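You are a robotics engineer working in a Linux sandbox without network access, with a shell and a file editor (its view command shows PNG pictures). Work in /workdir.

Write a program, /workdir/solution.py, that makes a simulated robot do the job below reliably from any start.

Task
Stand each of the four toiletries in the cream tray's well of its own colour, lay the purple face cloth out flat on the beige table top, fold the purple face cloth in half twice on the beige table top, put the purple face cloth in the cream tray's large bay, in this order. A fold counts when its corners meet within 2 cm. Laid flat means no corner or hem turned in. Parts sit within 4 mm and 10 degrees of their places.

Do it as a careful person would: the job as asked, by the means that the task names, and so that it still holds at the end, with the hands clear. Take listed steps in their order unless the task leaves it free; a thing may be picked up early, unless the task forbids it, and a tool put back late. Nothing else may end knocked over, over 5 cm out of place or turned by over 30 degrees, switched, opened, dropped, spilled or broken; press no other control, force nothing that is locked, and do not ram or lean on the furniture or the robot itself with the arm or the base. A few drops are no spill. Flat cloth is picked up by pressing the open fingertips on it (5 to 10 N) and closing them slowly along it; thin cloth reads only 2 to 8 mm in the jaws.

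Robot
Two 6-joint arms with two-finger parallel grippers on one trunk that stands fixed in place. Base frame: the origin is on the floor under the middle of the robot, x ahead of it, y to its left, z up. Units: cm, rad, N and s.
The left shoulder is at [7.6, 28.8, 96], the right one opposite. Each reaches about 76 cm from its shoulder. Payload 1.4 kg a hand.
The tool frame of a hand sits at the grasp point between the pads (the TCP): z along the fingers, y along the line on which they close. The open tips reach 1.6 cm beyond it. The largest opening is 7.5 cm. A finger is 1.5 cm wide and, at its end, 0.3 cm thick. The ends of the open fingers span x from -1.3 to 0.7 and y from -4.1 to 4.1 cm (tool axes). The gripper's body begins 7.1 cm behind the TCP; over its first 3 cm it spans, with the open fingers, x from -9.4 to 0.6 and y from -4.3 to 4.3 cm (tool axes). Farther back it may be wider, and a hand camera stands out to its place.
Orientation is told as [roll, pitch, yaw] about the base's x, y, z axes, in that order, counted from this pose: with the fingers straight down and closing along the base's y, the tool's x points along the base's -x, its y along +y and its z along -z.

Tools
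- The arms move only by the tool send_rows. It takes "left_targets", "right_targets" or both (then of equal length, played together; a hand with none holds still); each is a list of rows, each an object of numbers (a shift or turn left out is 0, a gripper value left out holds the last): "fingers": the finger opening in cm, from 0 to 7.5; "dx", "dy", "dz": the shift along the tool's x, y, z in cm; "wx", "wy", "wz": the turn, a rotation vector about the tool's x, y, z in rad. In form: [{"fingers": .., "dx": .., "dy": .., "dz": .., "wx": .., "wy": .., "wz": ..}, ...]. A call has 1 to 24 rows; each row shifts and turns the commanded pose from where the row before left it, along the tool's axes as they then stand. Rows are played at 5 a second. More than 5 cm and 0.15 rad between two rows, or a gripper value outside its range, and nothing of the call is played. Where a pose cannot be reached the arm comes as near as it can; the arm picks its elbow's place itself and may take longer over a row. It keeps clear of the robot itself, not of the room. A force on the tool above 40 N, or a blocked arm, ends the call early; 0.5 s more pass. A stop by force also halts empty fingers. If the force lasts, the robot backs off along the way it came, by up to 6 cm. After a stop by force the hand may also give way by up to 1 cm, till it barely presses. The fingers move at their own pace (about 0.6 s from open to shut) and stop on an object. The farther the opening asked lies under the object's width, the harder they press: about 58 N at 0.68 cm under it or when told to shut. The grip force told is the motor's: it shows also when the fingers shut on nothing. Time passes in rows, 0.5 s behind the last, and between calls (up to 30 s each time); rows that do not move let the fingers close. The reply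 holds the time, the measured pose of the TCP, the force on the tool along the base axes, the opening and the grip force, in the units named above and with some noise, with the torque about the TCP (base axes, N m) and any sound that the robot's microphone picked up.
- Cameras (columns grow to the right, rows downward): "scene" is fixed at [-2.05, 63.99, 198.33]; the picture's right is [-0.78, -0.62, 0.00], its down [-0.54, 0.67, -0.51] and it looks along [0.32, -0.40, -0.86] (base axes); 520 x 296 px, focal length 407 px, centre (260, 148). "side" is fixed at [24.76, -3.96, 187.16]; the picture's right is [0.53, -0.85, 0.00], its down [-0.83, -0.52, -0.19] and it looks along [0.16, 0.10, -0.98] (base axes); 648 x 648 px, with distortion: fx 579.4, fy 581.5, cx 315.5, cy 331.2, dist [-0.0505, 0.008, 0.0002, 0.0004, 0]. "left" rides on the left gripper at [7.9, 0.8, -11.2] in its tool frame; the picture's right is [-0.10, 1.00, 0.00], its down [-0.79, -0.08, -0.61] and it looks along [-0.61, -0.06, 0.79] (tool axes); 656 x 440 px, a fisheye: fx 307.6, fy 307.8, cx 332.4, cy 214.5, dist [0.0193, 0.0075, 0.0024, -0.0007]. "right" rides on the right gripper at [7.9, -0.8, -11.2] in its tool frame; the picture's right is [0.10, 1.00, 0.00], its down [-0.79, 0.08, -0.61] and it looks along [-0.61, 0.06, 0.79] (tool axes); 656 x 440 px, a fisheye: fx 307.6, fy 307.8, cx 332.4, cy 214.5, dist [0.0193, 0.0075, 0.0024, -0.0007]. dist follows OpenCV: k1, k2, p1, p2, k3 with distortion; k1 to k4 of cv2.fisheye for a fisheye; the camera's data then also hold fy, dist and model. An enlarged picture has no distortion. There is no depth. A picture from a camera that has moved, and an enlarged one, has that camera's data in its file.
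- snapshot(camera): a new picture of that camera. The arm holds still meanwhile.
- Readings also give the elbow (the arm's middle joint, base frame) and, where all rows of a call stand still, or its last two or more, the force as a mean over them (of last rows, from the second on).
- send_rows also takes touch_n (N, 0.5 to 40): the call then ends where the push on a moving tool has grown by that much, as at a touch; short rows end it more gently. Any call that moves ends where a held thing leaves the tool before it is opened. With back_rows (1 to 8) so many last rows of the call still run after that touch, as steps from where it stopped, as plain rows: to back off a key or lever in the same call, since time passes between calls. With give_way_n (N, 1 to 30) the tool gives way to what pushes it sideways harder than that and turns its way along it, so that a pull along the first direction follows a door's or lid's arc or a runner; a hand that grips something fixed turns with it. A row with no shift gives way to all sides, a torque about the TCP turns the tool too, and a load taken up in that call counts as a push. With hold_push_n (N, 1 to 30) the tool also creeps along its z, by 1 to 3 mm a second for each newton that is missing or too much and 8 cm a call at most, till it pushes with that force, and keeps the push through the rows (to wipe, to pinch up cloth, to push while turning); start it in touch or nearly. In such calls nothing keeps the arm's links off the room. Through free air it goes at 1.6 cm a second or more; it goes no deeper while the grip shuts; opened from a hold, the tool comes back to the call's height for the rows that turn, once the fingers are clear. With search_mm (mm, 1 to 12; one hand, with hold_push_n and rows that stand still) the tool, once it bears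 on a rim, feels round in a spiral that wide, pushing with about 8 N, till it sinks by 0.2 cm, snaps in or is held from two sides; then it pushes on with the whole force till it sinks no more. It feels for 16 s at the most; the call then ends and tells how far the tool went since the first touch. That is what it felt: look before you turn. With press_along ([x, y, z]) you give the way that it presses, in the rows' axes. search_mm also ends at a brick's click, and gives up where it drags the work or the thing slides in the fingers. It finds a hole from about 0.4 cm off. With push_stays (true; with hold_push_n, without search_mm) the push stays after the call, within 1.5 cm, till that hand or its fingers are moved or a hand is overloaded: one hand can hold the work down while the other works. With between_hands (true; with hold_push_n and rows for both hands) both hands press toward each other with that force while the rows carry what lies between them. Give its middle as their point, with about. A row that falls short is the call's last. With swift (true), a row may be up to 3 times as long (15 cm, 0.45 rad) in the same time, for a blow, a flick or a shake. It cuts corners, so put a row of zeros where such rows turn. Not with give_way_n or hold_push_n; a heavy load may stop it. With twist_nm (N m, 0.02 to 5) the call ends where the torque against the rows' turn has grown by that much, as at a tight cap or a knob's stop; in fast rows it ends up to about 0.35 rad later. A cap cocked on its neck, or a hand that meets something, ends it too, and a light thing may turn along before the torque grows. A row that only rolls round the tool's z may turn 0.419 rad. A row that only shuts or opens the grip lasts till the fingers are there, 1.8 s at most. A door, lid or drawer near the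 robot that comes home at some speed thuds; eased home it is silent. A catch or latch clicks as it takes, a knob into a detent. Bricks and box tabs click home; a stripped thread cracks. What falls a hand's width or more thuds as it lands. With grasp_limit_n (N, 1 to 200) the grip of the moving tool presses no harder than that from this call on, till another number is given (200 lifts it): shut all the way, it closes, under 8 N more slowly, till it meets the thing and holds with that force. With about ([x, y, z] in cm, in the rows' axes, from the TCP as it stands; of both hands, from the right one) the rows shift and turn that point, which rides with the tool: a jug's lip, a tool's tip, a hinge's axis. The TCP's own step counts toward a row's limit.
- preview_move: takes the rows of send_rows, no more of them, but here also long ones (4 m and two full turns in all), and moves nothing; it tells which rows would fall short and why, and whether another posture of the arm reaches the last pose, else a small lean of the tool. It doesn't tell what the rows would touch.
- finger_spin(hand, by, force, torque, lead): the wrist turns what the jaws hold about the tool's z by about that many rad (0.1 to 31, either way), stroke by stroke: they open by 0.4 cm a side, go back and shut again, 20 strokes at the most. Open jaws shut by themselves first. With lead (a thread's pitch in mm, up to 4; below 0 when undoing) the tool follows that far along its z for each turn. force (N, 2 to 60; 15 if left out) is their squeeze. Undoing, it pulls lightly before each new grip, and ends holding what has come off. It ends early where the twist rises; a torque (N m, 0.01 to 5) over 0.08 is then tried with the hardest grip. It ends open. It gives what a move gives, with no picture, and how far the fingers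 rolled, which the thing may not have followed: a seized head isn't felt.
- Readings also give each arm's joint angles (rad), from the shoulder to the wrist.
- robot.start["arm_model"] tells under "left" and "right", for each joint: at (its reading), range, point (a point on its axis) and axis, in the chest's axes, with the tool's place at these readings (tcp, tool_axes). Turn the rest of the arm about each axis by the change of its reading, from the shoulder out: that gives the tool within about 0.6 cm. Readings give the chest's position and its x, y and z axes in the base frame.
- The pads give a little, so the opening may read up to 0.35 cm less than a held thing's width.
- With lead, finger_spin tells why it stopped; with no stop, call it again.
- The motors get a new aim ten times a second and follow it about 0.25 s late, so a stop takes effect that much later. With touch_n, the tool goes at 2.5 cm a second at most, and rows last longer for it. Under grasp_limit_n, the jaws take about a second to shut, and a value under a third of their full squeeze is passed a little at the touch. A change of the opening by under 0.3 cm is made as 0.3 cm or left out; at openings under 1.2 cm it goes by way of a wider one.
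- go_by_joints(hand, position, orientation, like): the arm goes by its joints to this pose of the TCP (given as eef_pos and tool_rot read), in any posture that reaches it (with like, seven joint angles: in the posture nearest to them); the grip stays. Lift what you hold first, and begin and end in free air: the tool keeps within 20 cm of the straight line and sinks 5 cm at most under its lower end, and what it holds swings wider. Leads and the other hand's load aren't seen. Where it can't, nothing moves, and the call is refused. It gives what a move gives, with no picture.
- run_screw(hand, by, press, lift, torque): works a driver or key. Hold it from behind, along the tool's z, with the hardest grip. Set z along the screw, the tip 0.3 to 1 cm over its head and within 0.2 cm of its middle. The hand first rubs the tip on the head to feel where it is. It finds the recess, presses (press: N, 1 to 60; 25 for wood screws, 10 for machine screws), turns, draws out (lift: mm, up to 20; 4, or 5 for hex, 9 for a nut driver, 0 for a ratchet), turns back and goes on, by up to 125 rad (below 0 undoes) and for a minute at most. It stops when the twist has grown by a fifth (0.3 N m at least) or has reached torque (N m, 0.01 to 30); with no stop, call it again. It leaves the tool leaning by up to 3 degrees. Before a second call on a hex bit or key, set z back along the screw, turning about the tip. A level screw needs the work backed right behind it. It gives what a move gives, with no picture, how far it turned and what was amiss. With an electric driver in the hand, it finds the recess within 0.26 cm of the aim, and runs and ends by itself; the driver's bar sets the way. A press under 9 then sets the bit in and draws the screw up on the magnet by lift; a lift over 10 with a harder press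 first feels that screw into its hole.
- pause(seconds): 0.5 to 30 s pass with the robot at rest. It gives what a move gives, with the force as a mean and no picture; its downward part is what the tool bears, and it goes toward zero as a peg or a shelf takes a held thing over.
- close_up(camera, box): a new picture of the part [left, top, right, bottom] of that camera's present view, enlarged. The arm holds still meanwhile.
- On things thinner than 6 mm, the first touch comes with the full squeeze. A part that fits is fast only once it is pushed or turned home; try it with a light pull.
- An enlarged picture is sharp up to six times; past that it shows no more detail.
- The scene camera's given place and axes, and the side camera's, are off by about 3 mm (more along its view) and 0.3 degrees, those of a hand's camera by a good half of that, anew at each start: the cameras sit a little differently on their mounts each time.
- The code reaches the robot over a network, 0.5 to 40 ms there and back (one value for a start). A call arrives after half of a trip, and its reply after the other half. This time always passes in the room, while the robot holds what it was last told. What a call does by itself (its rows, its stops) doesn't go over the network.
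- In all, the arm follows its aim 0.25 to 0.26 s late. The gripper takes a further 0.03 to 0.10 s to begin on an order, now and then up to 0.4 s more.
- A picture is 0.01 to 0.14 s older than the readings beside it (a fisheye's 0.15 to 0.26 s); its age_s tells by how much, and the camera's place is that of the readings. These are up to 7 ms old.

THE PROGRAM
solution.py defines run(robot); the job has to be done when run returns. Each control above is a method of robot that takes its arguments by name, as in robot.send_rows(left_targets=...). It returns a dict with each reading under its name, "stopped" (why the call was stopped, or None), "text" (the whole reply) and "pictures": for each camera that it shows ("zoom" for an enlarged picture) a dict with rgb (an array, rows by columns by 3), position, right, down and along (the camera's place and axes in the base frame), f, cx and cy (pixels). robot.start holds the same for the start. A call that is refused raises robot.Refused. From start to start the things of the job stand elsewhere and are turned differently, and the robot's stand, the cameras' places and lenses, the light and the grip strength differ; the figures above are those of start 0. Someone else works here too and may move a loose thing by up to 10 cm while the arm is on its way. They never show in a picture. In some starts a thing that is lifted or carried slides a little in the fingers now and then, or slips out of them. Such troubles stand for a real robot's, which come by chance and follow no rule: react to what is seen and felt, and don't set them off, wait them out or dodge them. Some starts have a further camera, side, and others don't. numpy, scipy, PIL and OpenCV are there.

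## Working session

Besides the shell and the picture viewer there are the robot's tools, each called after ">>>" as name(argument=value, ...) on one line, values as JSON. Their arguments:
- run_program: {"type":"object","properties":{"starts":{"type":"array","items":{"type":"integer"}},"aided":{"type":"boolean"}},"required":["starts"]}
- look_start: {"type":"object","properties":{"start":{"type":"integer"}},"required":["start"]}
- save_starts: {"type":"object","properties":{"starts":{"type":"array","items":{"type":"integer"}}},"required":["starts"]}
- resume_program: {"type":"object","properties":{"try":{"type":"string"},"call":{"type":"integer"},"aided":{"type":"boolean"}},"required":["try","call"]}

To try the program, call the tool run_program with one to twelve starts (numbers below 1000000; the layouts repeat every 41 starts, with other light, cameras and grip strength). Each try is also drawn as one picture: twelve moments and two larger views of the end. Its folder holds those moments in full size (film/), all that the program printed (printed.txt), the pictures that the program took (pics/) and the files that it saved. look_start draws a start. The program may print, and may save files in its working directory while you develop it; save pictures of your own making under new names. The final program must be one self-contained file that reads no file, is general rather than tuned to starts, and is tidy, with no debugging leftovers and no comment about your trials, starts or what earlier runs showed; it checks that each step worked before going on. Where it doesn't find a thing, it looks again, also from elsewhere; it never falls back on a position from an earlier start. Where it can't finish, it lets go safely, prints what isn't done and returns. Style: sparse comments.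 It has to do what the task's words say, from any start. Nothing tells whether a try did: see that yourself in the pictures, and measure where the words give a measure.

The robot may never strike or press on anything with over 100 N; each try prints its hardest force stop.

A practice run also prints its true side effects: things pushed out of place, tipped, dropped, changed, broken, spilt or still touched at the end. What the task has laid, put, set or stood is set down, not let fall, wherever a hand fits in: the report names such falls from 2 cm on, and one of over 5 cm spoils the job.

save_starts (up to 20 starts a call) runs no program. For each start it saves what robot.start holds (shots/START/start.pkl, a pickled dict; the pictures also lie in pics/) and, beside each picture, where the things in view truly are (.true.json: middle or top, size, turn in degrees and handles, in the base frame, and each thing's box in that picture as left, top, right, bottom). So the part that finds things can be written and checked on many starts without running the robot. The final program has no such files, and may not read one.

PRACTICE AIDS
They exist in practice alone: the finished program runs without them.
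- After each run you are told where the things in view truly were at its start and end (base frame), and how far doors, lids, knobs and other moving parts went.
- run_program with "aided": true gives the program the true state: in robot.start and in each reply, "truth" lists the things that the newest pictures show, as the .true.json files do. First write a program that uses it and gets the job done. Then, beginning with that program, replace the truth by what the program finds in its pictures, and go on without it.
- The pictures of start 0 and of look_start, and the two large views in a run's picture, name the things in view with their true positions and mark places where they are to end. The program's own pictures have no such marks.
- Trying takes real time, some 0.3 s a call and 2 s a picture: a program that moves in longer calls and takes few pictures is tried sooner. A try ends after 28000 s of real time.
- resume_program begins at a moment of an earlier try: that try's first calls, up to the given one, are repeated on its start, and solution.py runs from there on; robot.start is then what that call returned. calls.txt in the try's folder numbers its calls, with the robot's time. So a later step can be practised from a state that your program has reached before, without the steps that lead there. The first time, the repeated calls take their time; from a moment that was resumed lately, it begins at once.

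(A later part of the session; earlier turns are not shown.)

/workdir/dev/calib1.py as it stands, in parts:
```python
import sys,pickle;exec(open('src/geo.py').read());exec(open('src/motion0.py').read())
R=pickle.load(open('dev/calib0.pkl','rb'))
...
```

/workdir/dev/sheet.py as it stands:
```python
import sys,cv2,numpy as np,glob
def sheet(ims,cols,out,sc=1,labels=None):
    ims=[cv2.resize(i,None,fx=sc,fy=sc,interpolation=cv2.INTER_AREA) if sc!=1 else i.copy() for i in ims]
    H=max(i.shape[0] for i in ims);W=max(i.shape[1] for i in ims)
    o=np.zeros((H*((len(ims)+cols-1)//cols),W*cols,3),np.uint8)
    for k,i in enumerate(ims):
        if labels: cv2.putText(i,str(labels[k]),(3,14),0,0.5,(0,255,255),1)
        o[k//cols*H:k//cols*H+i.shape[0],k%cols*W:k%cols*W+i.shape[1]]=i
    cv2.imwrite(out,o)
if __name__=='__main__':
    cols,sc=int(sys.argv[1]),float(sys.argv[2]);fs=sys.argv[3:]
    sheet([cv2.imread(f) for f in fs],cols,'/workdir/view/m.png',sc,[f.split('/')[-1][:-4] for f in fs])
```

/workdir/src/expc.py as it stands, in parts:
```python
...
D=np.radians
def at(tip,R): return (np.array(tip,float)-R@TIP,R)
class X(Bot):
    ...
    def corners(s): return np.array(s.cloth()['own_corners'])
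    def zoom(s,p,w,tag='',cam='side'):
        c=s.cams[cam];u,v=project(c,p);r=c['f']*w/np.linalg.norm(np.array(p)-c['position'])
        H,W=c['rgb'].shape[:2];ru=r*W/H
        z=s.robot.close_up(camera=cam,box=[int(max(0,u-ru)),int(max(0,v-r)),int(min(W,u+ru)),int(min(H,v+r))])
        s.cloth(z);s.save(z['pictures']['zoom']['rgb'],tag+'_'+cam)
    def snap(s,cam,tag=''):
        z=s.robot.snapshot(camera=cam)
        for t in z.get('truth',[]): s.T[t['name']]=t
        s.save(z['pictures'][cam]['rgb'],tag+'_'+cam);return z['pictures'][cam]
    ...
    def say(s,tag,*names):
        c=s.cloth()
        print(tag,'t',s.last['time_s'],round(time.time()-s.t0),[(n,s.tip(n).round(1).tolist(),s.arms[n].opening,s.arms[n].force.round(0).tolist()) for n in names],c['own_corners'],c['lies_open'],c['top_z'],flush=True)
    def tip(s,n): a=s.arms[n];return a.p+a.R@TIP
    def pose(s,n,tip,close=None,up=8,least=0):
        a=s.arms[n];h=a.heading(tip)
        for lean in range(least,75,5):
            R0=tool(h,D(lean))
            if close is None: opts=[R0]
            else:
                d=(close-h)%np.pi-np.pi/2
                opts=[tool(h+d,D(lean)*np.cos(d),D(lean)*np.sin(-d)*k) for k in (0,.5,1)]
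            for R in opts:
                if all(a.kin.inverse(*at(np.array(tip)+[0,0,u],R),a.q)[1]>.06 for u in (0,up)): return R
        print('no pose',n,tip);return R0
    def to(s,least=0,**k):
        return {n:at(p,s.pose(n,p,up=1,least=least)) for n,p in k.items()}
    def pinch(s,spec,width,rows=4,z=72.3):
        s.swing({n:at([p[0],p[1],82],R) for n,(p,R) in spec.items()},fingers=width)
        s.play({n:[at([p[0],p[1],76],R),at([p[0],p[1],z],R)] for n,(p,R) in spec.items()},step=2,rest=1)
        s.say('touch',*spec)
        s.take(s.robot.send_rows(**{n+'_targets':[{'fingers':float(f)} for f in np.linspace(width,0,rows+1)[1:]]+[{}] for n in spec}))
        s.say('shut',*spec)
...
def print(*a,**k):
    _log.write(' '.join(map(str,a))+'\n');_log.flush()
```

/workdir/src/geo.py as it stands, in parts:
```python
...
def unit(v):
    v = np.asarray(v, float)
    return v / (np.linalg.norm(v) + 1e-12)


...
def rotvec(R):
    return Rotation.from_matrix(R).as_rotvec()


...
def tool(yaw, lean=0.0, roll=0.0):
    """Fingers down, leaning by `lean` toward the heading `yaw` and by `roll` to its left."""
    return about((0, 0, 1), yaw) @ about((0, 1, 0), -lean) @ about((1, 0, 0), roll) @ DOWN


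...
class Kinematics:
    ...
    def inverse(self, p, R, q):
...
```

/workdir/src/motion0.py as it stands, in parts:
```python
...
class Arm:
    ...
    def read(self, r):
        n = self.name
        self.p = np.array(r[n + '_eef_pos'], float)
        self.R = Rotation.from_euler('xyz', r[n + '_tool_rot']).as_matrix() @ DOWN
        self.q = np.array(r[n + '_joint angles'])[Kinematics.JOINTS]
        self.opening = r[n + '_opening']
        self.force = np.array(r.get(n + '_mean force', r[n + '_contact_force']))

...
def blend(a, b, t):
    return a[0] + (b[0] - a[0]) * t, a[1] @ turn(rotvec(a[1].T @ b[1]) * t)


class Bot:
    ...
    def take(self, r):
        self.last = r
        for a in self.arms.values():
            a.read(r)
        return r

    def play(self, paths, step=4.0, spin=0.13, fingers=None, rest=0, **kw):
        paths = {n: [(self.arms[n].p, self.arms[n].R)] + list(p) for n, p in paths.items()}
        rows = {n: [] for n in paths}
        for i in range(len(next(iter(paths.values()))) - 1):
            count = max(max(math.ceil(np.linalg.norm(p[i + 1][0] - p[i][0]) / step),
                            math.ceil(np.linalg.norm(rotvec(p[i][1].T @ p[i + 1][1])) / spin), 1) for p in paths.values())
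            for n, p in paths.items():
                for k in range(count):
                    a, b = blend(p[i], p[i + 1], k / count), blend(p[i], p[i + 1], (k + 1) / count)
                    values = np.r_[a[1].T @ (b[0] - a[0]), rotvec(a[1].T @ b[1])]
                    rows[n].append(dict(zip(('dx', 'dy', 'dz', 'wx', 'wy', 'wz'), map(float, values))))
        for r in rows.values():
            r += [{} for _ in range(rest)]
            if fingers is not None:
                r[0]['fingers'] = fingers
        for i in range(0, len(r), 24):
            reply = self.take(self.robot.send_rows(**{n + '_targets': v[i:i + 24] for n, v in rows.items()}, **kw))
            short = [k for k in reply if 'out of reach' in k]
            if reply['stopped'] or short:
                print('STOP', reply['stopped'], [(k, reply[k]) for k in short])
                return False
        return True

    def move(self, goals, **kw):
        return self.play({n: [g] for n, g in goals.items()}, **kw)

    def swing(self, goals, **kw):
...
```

View /workdir/view/m.png

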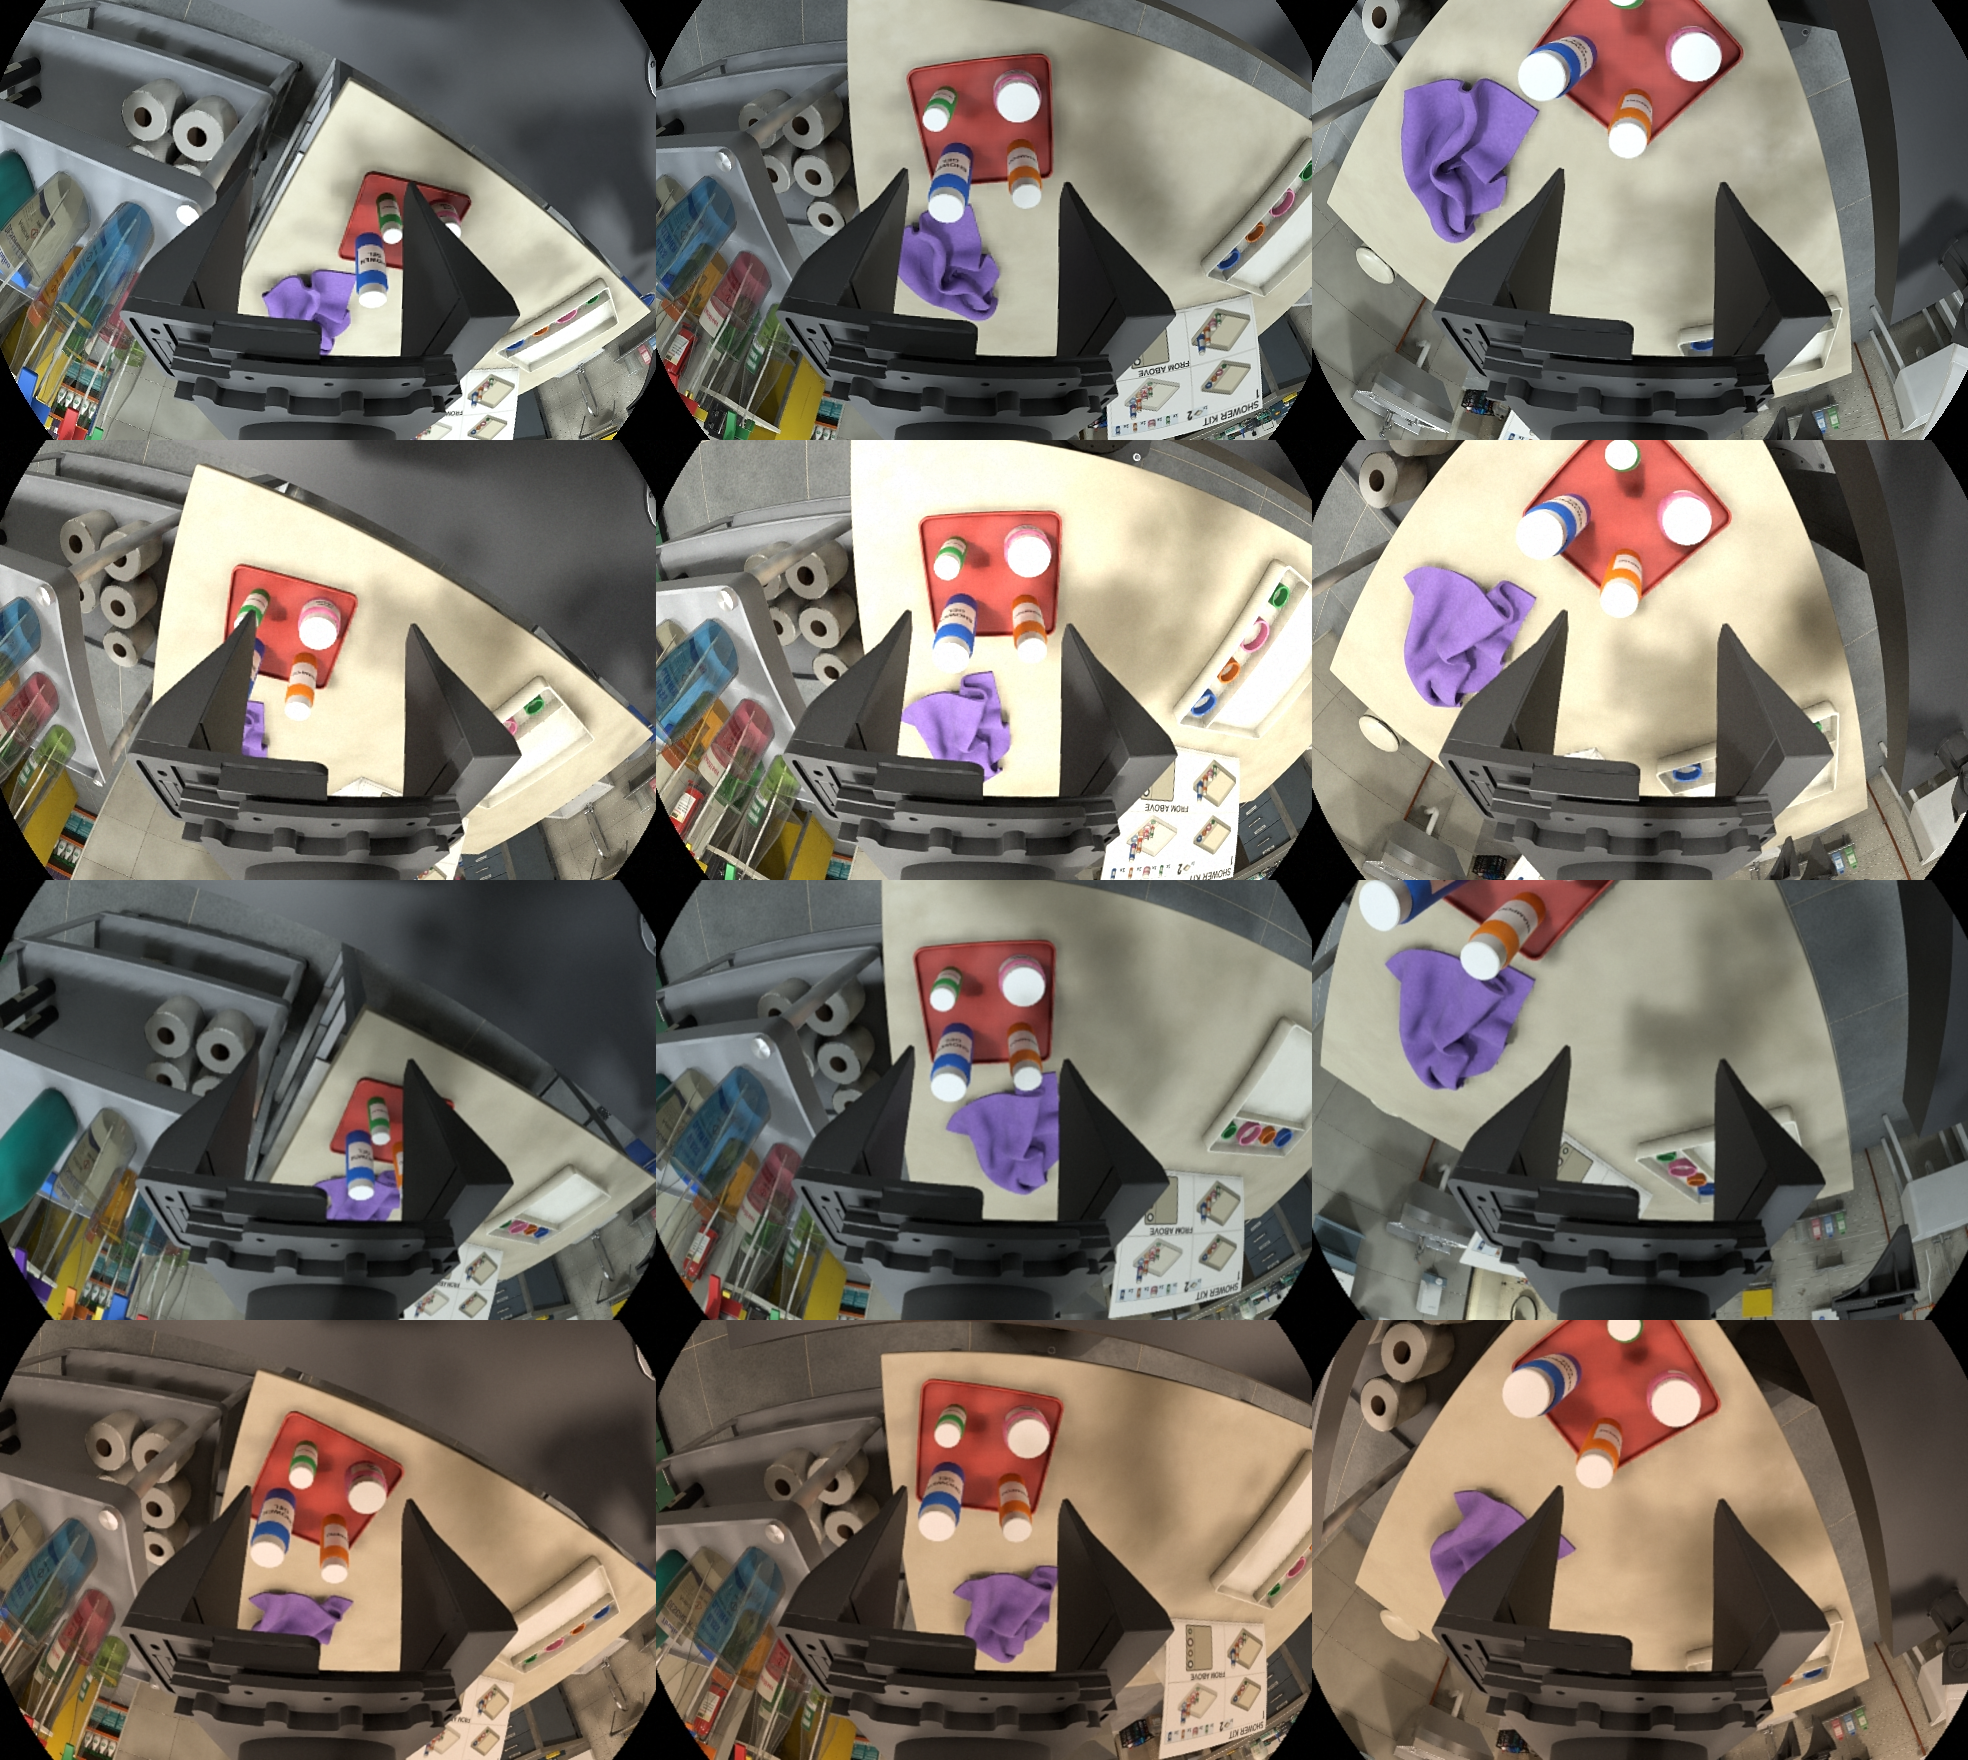

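```bash
cd /workdir && python3 - <<'E'
s=open('src/expc.py').read()
s=s.replace("if all(a.kin.inverse(*at(np.array(tip)+[0,0,u],R),a.q)[1]>.06 for u in (0,up)): return R",
"if all(m>.06 and q[2]>e for u,e in ((0,1.0),(up,.75)) for q,m in [a.kin.inverse(*at(np.array(tip)+[0,0,u],R),a.q)]): return R")
s=s.replace("(0,.5,1)]","(0,)]")
s=s.replace("[(n,s.tip(n).round(1).tolist(),s.arms[n].opening,s.arms[n].force.round(0).tolist()) for n in names]","[(n[0],s.tip(n).round(1).tolist(),s.arms[n].opening) for n in names]")
s=s.replace("rows=4,z=72.3","rows=1,z=72.3").replace("        s.say('touch',*spec)\n","")
open('src/expc.py','w').write(s)
s=open('src/motion0.py').read()
s=s.replace("print('STOP', reply['stopped'], [(k, reply[k]) for k in short])","print('STOP', (reply['stopped'] or '')[:70], [reply[k][:60] for k in short])")
open('src/motion0.py','w').write(s)
E
cat > src/exp8.py <<'E'
def run(robot):
    b=X(robot);L,R=b.arms['left'],b.arms['right']
    def park(): b.swing(dict(left=(np.array([20,42,97.]),tool(D(-30),D(10))),right=(np.array([20,-42,97.]),tool(D(30),D(10)))))
    def arc(spec,h):
        path={n:[] for n in spec}
        for t in np.linspace(0,1,9)[1:]:
            for n,(p0,p1,R0,R1) in spec.items():
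                s=(1-np.cos(np.pi*t))/2;p=p0+(p1-p0)*(s*.5+t*.5);p[2]=74.6+.8*t+h*np.sin(np.pi*t)
                path[n].append(at(p,blend((p,R0),(p,R1),t)[1]))
        b.play(path,step=2.2,rest=1)
    def release(*ns):
        b.take(robot.send_rows(**{n+'_targets':[{'fingers':3.5}] for n in ns}))
        b.play({n:[at([*b.tip(n)[:2],80],b.arms[n].R),at([*b.tip(n)[:2],88],b.pose(n,[*b.tip(n)[:2],88],up=1))] for n in ns},step=3)
    c=b.corners();m=c.mean(0);ins=lambda i,d=2.:c[i]+unit((m-c[i])*[1,1,0])*d
    side=c[1]-c[2];close=math.atan2(side[1],side[0])
    src,dst=dict(left=0,right=3),dict(left=1,right=2)
    if FAR: src,dst=dst,src
    b.swing(b.to(**{n:[*ins(i)[:2],90] for n,i in src.items()}))
    spec={n:(ins(src[n]),ins(dst[n]),b.pose(n,ins(src[n]),close),b.pose(n,ins(dst[n]),close)) for n in src}
    b.pinch({n:(s[0],s[2]) for n,s in spec.items()},3.5)
    arc(spec,11);b.say('arc','left','right');b.snap('left','arc');b.snap('right','arc')
    release('left','right');b.snap('left','rel');b.snap('right','rel');park();b.zoom(m,20,'fold1');b.zoom(m,20,'fold1','scene') if 'scene' in b.cams else 0;b.say('fold1')
    c=b.corners();e=(c[dst['right']]+c[src['right']])/2;f=(c[dst['left']]+c[src['left']])/2
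    along=unit((f-e)*[1,1,0]);across=np.cross(along,[0,0,1])*(1 if FAR else -1)
    p0=e+across*7+along*1;p1=f+across*7-along*1;close=math.atan2(along[1],along[0])
    n='right';b.swing(b.to(right=[*p0[:2],90]))
    spec={n:(p0,p1,b.pose(n,p0,close),b.pose(n,p1,close))}
    b.pinch({n:(p0,spec[n][2])},4.5);b.snap(n,'shut2')
    arc(spec,11);b.say('arc',n);b.snap(n,'arc2');release(n);b.snap(n,'rel2');park();b.zoom(m,20,'fold2');b.say('fold2')
E
(cat src/geo.py src/motion0.py src/expc.py src/exp8.py; echo FAR=0) > solution.py; python3 -c "import solution"; rm -f log.txt
```

```text
(no output)
```

>>> resume_program(try="011_start10", call=50, aided=true)

```text
start 10: the program ran to its end; ended at 119 s after 26 calls; force stops 1, the hardest at 40 N; side effects: none; picture: runs/013_start10/film.png
truly, at the start (base frame, cm): cream shower kit tray middle [42.9, 34.6, 75.7], turned -81.0 degrees; shower gel bottle middle [38.7, -31.9, 79.8], turned -73.0 degrees; shampoo bottle middle [36.4, -24.3, 79.3], turned -73.0 degrees; hand cream jar middle [28.7, -26.6, 76.9], turned -73.0 degrees; deodorant stick middle [31.0, -34.3, 78.1], turned -73.0 degrees; purple face cloth middle [59.4, -23.6, 75.9], its own corners [[60.0, -22.0, 74.3], [72.5, -20.6, 74.3], [53.2, -33.4, 74.3], [46.2, -14.2, 74.4]], 40% lying open; beige table top top [59.5, 18.0, 74.0], turned -90.0 degrees; cream tray's large bay top [42.3, 38.9, 74.4], turned -81.0 degrees; red toiletry tray middle [33.7, -29.3, 74.6], turned -73.0 degrees
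truly, at the end (base frame, cm): cream shower kit tray middle [42.9, 34.6, 75.7], turned -81.0 degrees; shower gel bottle middle [38.7, -31.9, 79.8], turned -73.0 degrees; shampoo bottle middle [36.4, -24.3, 79.3], turned -73.0 degrees; hand cream jar middle [28.7, -26.6, 76.9], turned -73.0 degrees; deodorant stick middle [31.0, -34.3, 78.1], turned -73.0 degrees; purple face cloth middle [36.7, 6.9, 74.8], its own corners [[24.2, 17.5, 74.8], [53.1, 13.0, 75.0], [38.9, -5.2, 74.3], [24.6, 16.8, 75.3]], 55% lying open; beige table top top [59.5, 18.0, 74.0], turned -90.0 degrees; cream tray's large bay top [42.3, 38.9, 74.4], turned -81.0 degrees; glass cleaner trigger middle [39.4, -58.6, 108.2], turned to -0.0 degrees (shut 0.0, open 20.0); glass cleaner spray middle [42.8, -59.0, 99.0], turned -6.0 degrees; red toiletry tray middle [33.7, -29.3, 74.6], turned -73.0 degrees; descaler spray middle [43.4, -68.5, 99.0], turned 13.0 degrees; sanitiser trigger middle [52.4, -57.8, 108.2], turned to -0.0 degrees (shut 0.0, open 20.0); sanitiser spray middle [55.8, -58.1, 99.0], turned -5.0 degrees; degreaser trigger middle [53.0, -67.6, 108.2], turned to -0.0 degrees (shut 0.0, open 20.0); toilet gel bottle middle [44.7, -78.9, 97.4], turned 15.0 degrees
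truly, parts that move: glass cleaner trigger turns from 0 (shut) to 20 (open) degrees: -0 at the start, -0 to -0 on the way, -0 at the end; descaler trigger turns from 0 (shut) to 20 (open) degrees: -0 at the start, -0 to -0 on the way, -0 at the end; sanitiser trigger turns from 0 (shut) to 20 (open) degrees: -0 at the start, -0 to -0 on the way, -0 at the end; degreaser trigger turns from 0 (shut) to 20 (open) degrees: -0 at the start, -0 to -0 on the way, -0 at the end
```

```bash
cd /workdir; cut -c1-220 runs/013*/log.txt | head -30; python3 dev/sheet.py 5 0.6 $(ls runs/013*/e*.png | tail -n +2)
```

```text
STOP stopped in row 7 (left hand): the force on the tool passed its limit a ["row 6 (row 6: the arm would meet the robot's body; short by ", "row 6 (row 6: the arm would meet the robot's body; short by "]
shut t 86.1 15 [('l', [25.6, 15.1, 74.8], 0.0), ('r', [22.5, -10.7, 75.0], 0.0)] [[24.2, 16.9, 74.6], [53.3, 13.8, 75.0], [50.4, -15.6, 74.3], [21.1, -11.8, 74.6]] 1.0 75.0
arc t 91.2 24 [('l', [51.7, 12.4, 75.4], 0.0), ('r', [49.2, -14.0, 75.5], 0.0)] [[24.2, 16.8, 75.0], [53.3, 13.8, 74.9], [50.4, -15.6, 74.3], [21.1, -11.8, 74.6]] 1.0 75.1
fold1 t 97.3 48 [] [[24.2, 16.8, 75.0], [53.3, 13.8, 75.0], [50.4, -15.6, 74.3], [21.1, -11.8, 74.6]] 1.0 75.1
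shut t 105.4 61 [('r', [29.3, -10.3, 74.1], 0.42)] [[24.2, 16.8, 75.0], [53.3, 13.7, 75.0], [50.2, -15.7, 74.3], [22.1, -12.2, 74.3]] 0.97 75.9
arc t 110.6 84 [('r', [32.1, 13.5, 75.2], 0.38)] [[24.5, 17.9, 75.0], [53.3, 12.9, 75.0], [38.6, -4.9, 74.3], [26.1, 11.0, 77.4]] 0.55 77.5
fold2 t 119.0 106 [] [[24.2, 17.5, 74.8], [53.1, 13.0, 75.0], [38.9, -5.2, 74.3], [24.6, 16.8, 75.3]] 0.55 77.5
```

View /workdir/view/m.png

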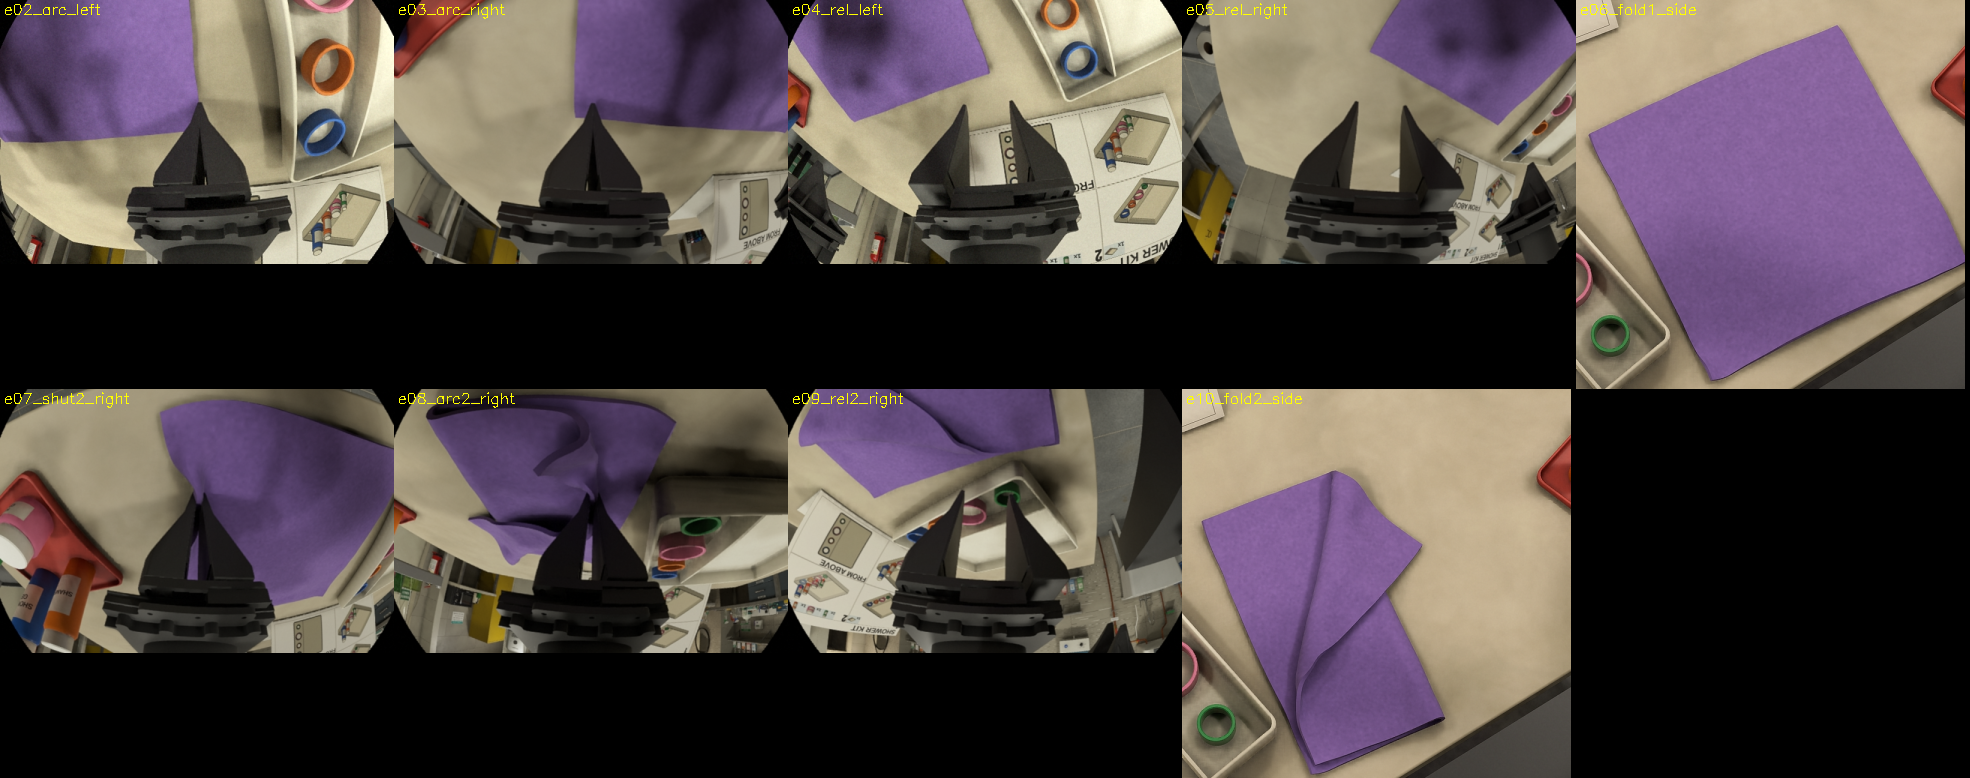

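```bash
cd /workdir && cat > src/exp9.py <<'E'
def run(robot):
    b=X(robot);L,R=b.arms['left'],b.arms['right']
    b.swing(dict(left=(np.array([30,45,97.]),tool(0,D(10))),right=(np.array([30,-20,97.]),tool(0,D(10)))))
    def pv(**g):
        rows={}
        for n,path in g.items():
            a=b.arms[n];cur=(a.p,a.R);rows[n+'_targets']=[]
            for q in path:
                v=np.r_[cur[1].T@(q[0]-cur[0]),rotvec(cur[1].T@q[1])];cur=q
                rows[n+'_targets'].append(dict(zip(('dx','dy','dz','wx','wy','wz'),map(float,v))))
        return robot.preview_move(**rows)
    import re
    def first(r):
        m=re.search(r'row (\d+): ([^;]*)',r['text']);return (int(m.group(1)),m.group(2)[-14:]) if m else None
    t=time.time()
    r=pv(right=[at([x,-10,74],tool(0,0)) for x in range(34,14,-1)]);print({k:v for k,v in r.items() if k!='truth'},time.time()-t)
    for y in (-30,-15,0,15):
        for z in (74,80,88):
            o=[]
            for yaw,lean in ((0,-25),(0,-12),(0,0),(0,15),(45,0),(80,0),(-45,0),(45,-15)):
                f=first(pv(right=[at([x,y,z],tool(D(yaw),D(lean))) for x in range(35,13,-1)]))
                o.append((37-f[0],f[1][-4:]) if f else '-')
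            print('body',y,z,*o)
    b.swing(dict(left=(np.array([35,25,97.]),tool(0,D(10)))))
    for xl,xr in ((42,42),(50,35),(35,50),(55,30)):
        o=[]
        for yl,yr,lean in ((0,0,10),(-25,25,10),(-50,50,10),(-50,50,30),(-80,80,20),(20,-20,10)):
            f=first(pv(left=[at([xl,d,74],tool(D(yl),D(lean))) for d in np.arange(16,-.5,-.75)],right=[at([xr,-d,74],tool(D(yr),D(lean))) for d in np.arange(16,-.5,-.75)]))
            o.append((2*(16-.75*(f[0]-2)),f[1][-4:]) if f else '-')
        print('arms',xl,xr,*o)
E
cat src/geo.py src/motion0.py src/expc.py src/exp9.py > solution.py; python3 -c "import solution"; rm -f log.txt
```

```text
(no output)
```

>>> run_program(starts=[10])

```text
start 10: the program ran to its end; ended at 7 s after 123 calls; force stops 0; side effects: none; picture: runs/014_start10/film.png
truly, at the start (base frame, cm): cream shower kit tray middle [42.9, 34.6, 75.7], turned -81.0 degrees; shower gel bottle middle [38.7, -31.9, 79.8], turned -73.0 degrees; shampoo bottle middle [36.4, -24.3, 79.3], turned -73.0 degrees; hand cream jar middle [28.7, -26.6, 76.9], turned -73.0 degrees; deodorant stick middle [31.0, -34.3, 78.1], turned -73.0 degrees; purple face cloth middle [59.4, -23.6, 75.9], its own corners [[60.0, -22.0, 74.3], [72.5, -20.6, 74.3], [53.2, -33.4, 74.3], [46.2, -14.2, 74.4]], 40% lying open; beige table top top [59.5, 18.0, 74.0], turned -90.0 degrees; cream tray's large bay top [42.3, 38.9, 74.4], turned -81.0 degrees; red toiletry tray middle [33.7, -29.3, 74.6], turned -73.0 degrees
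truly, at the end (base frame, cm): cream shower kit tray middle [42.9, 34.6, 75.7], turned -81.0 degrees; shower gel bottle middle [38.7, -31.9, 79.8], turned -73.0 degrees; shampoo bottle middle [36.4, -24.3, 79.3], turned -73.0 degrees; hand cream jar middle [28.7, -26.6, 76.9], turned -73.0 degrees; deodorant stick middle [31.0, -34.3, 78.1], turned -73.0 degrees; purple face cloth middle [59.4, -23.6, 75.9], its own corners [[60.0, -22.0, 74.3], [72.5, -20.6, 74.3], [53.2, -33.4, 74.3], [46.2, -14.2, 74.4]], 40% lying open; beige table top top [59.5, 18.0, 74.0], turned -90.0 degrees; cream tray's large bay top [42.3, 38.9, 74.4], turned -81.0 degrees; red toiletry tray middle [33.7, -29.3, 74.6], turned -73.0 degrees; glass cleaner spray middle [42.8, -59.0, 99.0], turned -6.0 degrees; glass cleaner trigger middle [39.4, -58.6, 108.2], turned to -0.0 degrees (shut 0.0, open 20.0); leaflet middle [75.3, 24.0, 87.3], turned -98.0 degrees
truly, parts that move: glass cleaner trigger turns from 0 (shut) to 20 (open) degrees: -0 at the start, -0 to -0 on the way, -0 at the end
```

```bash
cd /workdir; cut -c1-900 runs/014*/log.txt | head -30
```

```text
{'stopped': None, 'text': "right hand would fall short: row 18, 19, 20 (row 18: the arm would meet the robot's body; short by 0.4 cm and 0.0 rad; no clear posture reaches the last pose from here)", 'right hand would fall short': "row 18, 19, 20 (row 18: the arm would meet the robot's body; short by 0.4 cm and 0.0 rad; no clear posture reaches the last pose from here)", 'pictures': {}} 0.3191089630126953
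body -30 74 (15, 'body') (18, 'body') (21, 'body') (30, 'body') (22, 'body') (23, 'body') (22, 'body') (20, 'body')
body -30 80 (17, 'body') (20, 'body') (23, 'body') (24, 'body') (21, 'body') (22, 'body') (21, 'body') (20, 'body')
body -30 88 (15, 'body') (19, 'body') (22, 'body') (26, 'body') (17, 'body') (19, 'body') (17, 'body') (15, 'body')
body -15 74 (15, 'body') (16, 'body') (18, 'body') (30, 'body') (22, 'body') (23, 'body') (22, 'body') (20, 'body')
body -15 80 (17, 'body') (18, 'body') (18, 'body') (19, 'body') (21, 'body') (22, 'body') (21, 'body') (20, 'body')
body -15 88 - - - - - - - -
body 0 74 (15, 'body') (16, 'body') (18, 'body') (30, 'body') (22, 'body') (23, 'body') (22, 'body') (20, 'body')
body 0 80 (36, 'der)') (18, 'body') (18, 'body') (19, 'body') (21, 'body') (22, 'body') (21, 'body') (20, 'body')
body 0 88 (36, 'der)') - - - - - - (36, 'der)')
body 15 74 (36, 'der)') (36, 'der)') (36, 'ture') (30, 'body') (36, 'ture') (36, 'ture') (24, 'body') (36, 'der)')
body 15 80 (36, 'der)') (36, 'der)') (36, 'der)') (19, 'body') (36, 'der)') (36, 'der)') (21, 'body') (36, 'der)')
body 15 88 (36, 'der)') (36, 'der)') (36, 'der)') (36, 'der)') (36, 'der)') (36, 'der)') (36, 'der)') (36, 'der)')
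arms 42 42 (15.5, ' arm') - (17.0, ' arm') (5.0, ' arm') - -
arms 50 35 - - - - - -
arms 35 50 - - - - - -
arms 55 30 (14.0, 'ture') (14.0, 'ture') (15.5, 'ture') - (2.0, 'ture') (14.0, 'ture')
```

```bash
cd /workdir
python3 - <<'E'
s=open('src/exp8.py').read()
s=s.replace("    c=b.corners();m=c.mean(0);ins=","""    c=b.corners();m=c.mean(0);ins=lambda i,d=2.:c[i]+unit((m-c[i])*[1,1,0])*d
    far=dict(left=1,right=2);b.swing(b.to(**{n:[*ins(i)[:2],90] for n,i in far.items()}))
    sp={n:(ins(i),b.pose(n,ins(i)+[6,0,0],np.pi/2)) for n,i in far.items()};b.pinch(sp,3.5)
    b.move({n:at([p[0]+(4 if n=='left' else 7),p[1]+(-1 if n=='left' else -.5),75.5],Rt) for n,(p,Rt) in sp.items()},step=1.5);release('left','right');b.snap('side')
    c=b.corners();m=c.mean(0);ins=""")
open('src/exp8.py','w').write(s)
E
(cat src/geo.py src/motion0.py src/expc.py src/exp8.py; echo FAR=0) > solution.py; python3 -c "import solution"; rm -f log.txt
```

```text
(no output)
```

>>> resume_program(try="011_start10", call=50, aided=true)

```text
start 10: the program ran to its end; ended at 133 s after 34 calls; force stops 0; side effects: none; picture: runs/015_start10/film.png
truly, at the start (base frame, cm): cream shower kit tray middle [42.9, 34.6, 75.7], turned -81.0 degrees; shower gel bottle middle [38.7, -31.9, 79.8], turned -73.0 degrees; shampoo bottle middle [36.4, -24.3, 79.3], turned -73.0 degrees; hand cream jar middle [28.7, -26.6, 76.9], turned -73.0 degrees; deodorant stick middle [31.0, -34.3, 78.1], turned -73.0 degrees; purple face cloth middle [59.4, -23.6, 75.9], its own corners [[60.0, -22.0, 74.3], [72.5, -20.6, 74.3], [53.2, -33.4, 74.3], [46.2, -14.2, 74.4]], 40% lying open; beige table top top [59.5, 18.0, 74.0], turned -90.0 degrees; cream tray's large bay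 top [42.3, 38.9, 74.4], turned -81.0 degrees; red toiletry tray middle [33.7, -29.3, 74.6], turned -73.0 degrees
truly, at the end (base frame, cm): cream shower kit tray middle [42.9, 34.6, 75.7], turned -81.0 degrees; shower gel bottle middle [38.7, -31.9, 79.8], turned -73.0 degrees; shampoo bottle middle [36.4, -24.3, 79.3], turned -73.0 degrees; hand cream jar middle [28.7, -26.6, 76.9], turned -73.0 degrees; deodorant stick middle [31.0, -34.3, 78.1], turned -73.0 degrees; purple face cloth middle [49.0, -3.1, 74.9], its own corners [[33.0, -2.3, 74.7], [55.0, 13.8, 75.0], [60.0, -14.1, 74.3], [57.1, -16.7, 75.7]], 60% lying open; beige table top top [59.5, 18.0, 74.0], turned -90.0 degrees; cream tray's large bay top [42.3, 38.9, 74.4], turned -81.0 degrees; glass cleaner trigger middle [39.4, -58.6, 108.2], turned to -0.0 degrees (shut 0.0, open 20.0); glass cleaner spray middle [42.8, -59.0, 99.0], turned -6.0 degrees; red toiletry tray middle [33.7, -29.3, 74.6], turned -73.0 degrees; descaler spray middle [43.4, -68.5, 99.0], turned 13.0 degrees; sanitiser trigger middle [52.4, -57.8, 108.2], turned to -0.0 degrees (shut 0.0, open 20.0); sanitiser spray middle [55.8, -58.1, 99.0], turned -5.0 degrees; degreaser trigger middle [53.0, -67.6, 108.2], turned to -0.0 degrees (shut 0.0, open 20.0); toilet gel bottle middle [44.7, -78.9, 97.4], turned 15.0 degrees
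truly, parts that move: glass cleaner trigger turns from 0 (shut) to 20 (open) degrees: -0 at the start, -0 to -0 on the way, -0 at the end; descaler trigger turns from 0 (shut) to 20 (open) degrees: -0 at the start, -0 to -0 on the way, -0 at the end; sanitiser trigger turns from 0 (shut) to 20 (open) degrees: -0 at the start, -0 to -0 on the way, -0 at the end; degreaser trigger turns from 0 (shut) to 20 (open) degrees: -0 at the start, -0 to -0 on the way, -0 at the end; bathroom cleaner trigger turns from 0 (shut) to 20 (open) degrees: -0 at the start, -0 to -0 on the way, -0 at the end
```

```bash
cd /workdir; cut -c1-220 runs/015*/log.txt | head -30; python3 dev/sheet.py 5 0.6 $(ls runs/015*/e*.png | tail -n +3)
```

```text
shut t 90.8 40 [('l', [53.7, 11.3, 75.9], 0.22), ('r', [50.6, -12.7, 74.3], 0.46)] [[27.0, 17.4, 75.1], [54.9, 13.2, 75.4], [51.8, -12.8, 74.3], [22.6, -11.6, 74.5]] 0.97 75.6
shut t 103.8 77 [('l', [29.4, 11.8, 74.0], 0.0), ('r', [28.8, -13.2, 74.1], 0.37)] [[27.9, 13.8, 74.2], [57.0, 13.4, 75.0], [56.6, -15.8, 74.3], [27.5, -13.2, 74.1]] 0.99 75.3
arc t 108.9 96 [('l', [54.9, 13.0, 75.1], 0.0), ('r', [55.3, -14.6, 75.4], 0.35)] [[33.3, -1.9, 74.8], [55.2, 13.6, 75.0], [59.5, -15.3, 74.3], [53.9, -14.5, 75.0]] 0.59 77.3
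fold1 t 114.9 116 [] [[33.3, -2.0, 74.8], [55.1, 13.7, 75.0], [60.0, -14.1, 74.3], [57.1, -16.7, 75.7]] 0.6 76.7
shut t 122.2 127 [('r', [52.6, -18.4, 74.0], 0.0)] [[33.3, -2.0, 74.8], [55.1, 13.7, 75.0], [60.0, -14.1, 74.3], [57.1, -16.7, 75.7]] 0.6 76.7
arc t 127.1 136 [('r', [39.0, 1.2, 74.6], 0.0)] [[33.2, -1.7, 74.8], [55.1, 13.7, 75.0], [60.0, -14.1, 74.3], [57.1, -16.7, 75.7]] 0.6 76.7
fold2 t 133.4 152 [] [[33.0, -2.3, 74.7], [55.0, 13.8, 75.0], [60.0, -14.1, 74.3], [57.1, -16.7, 75.7]] 0.6 76.7
```

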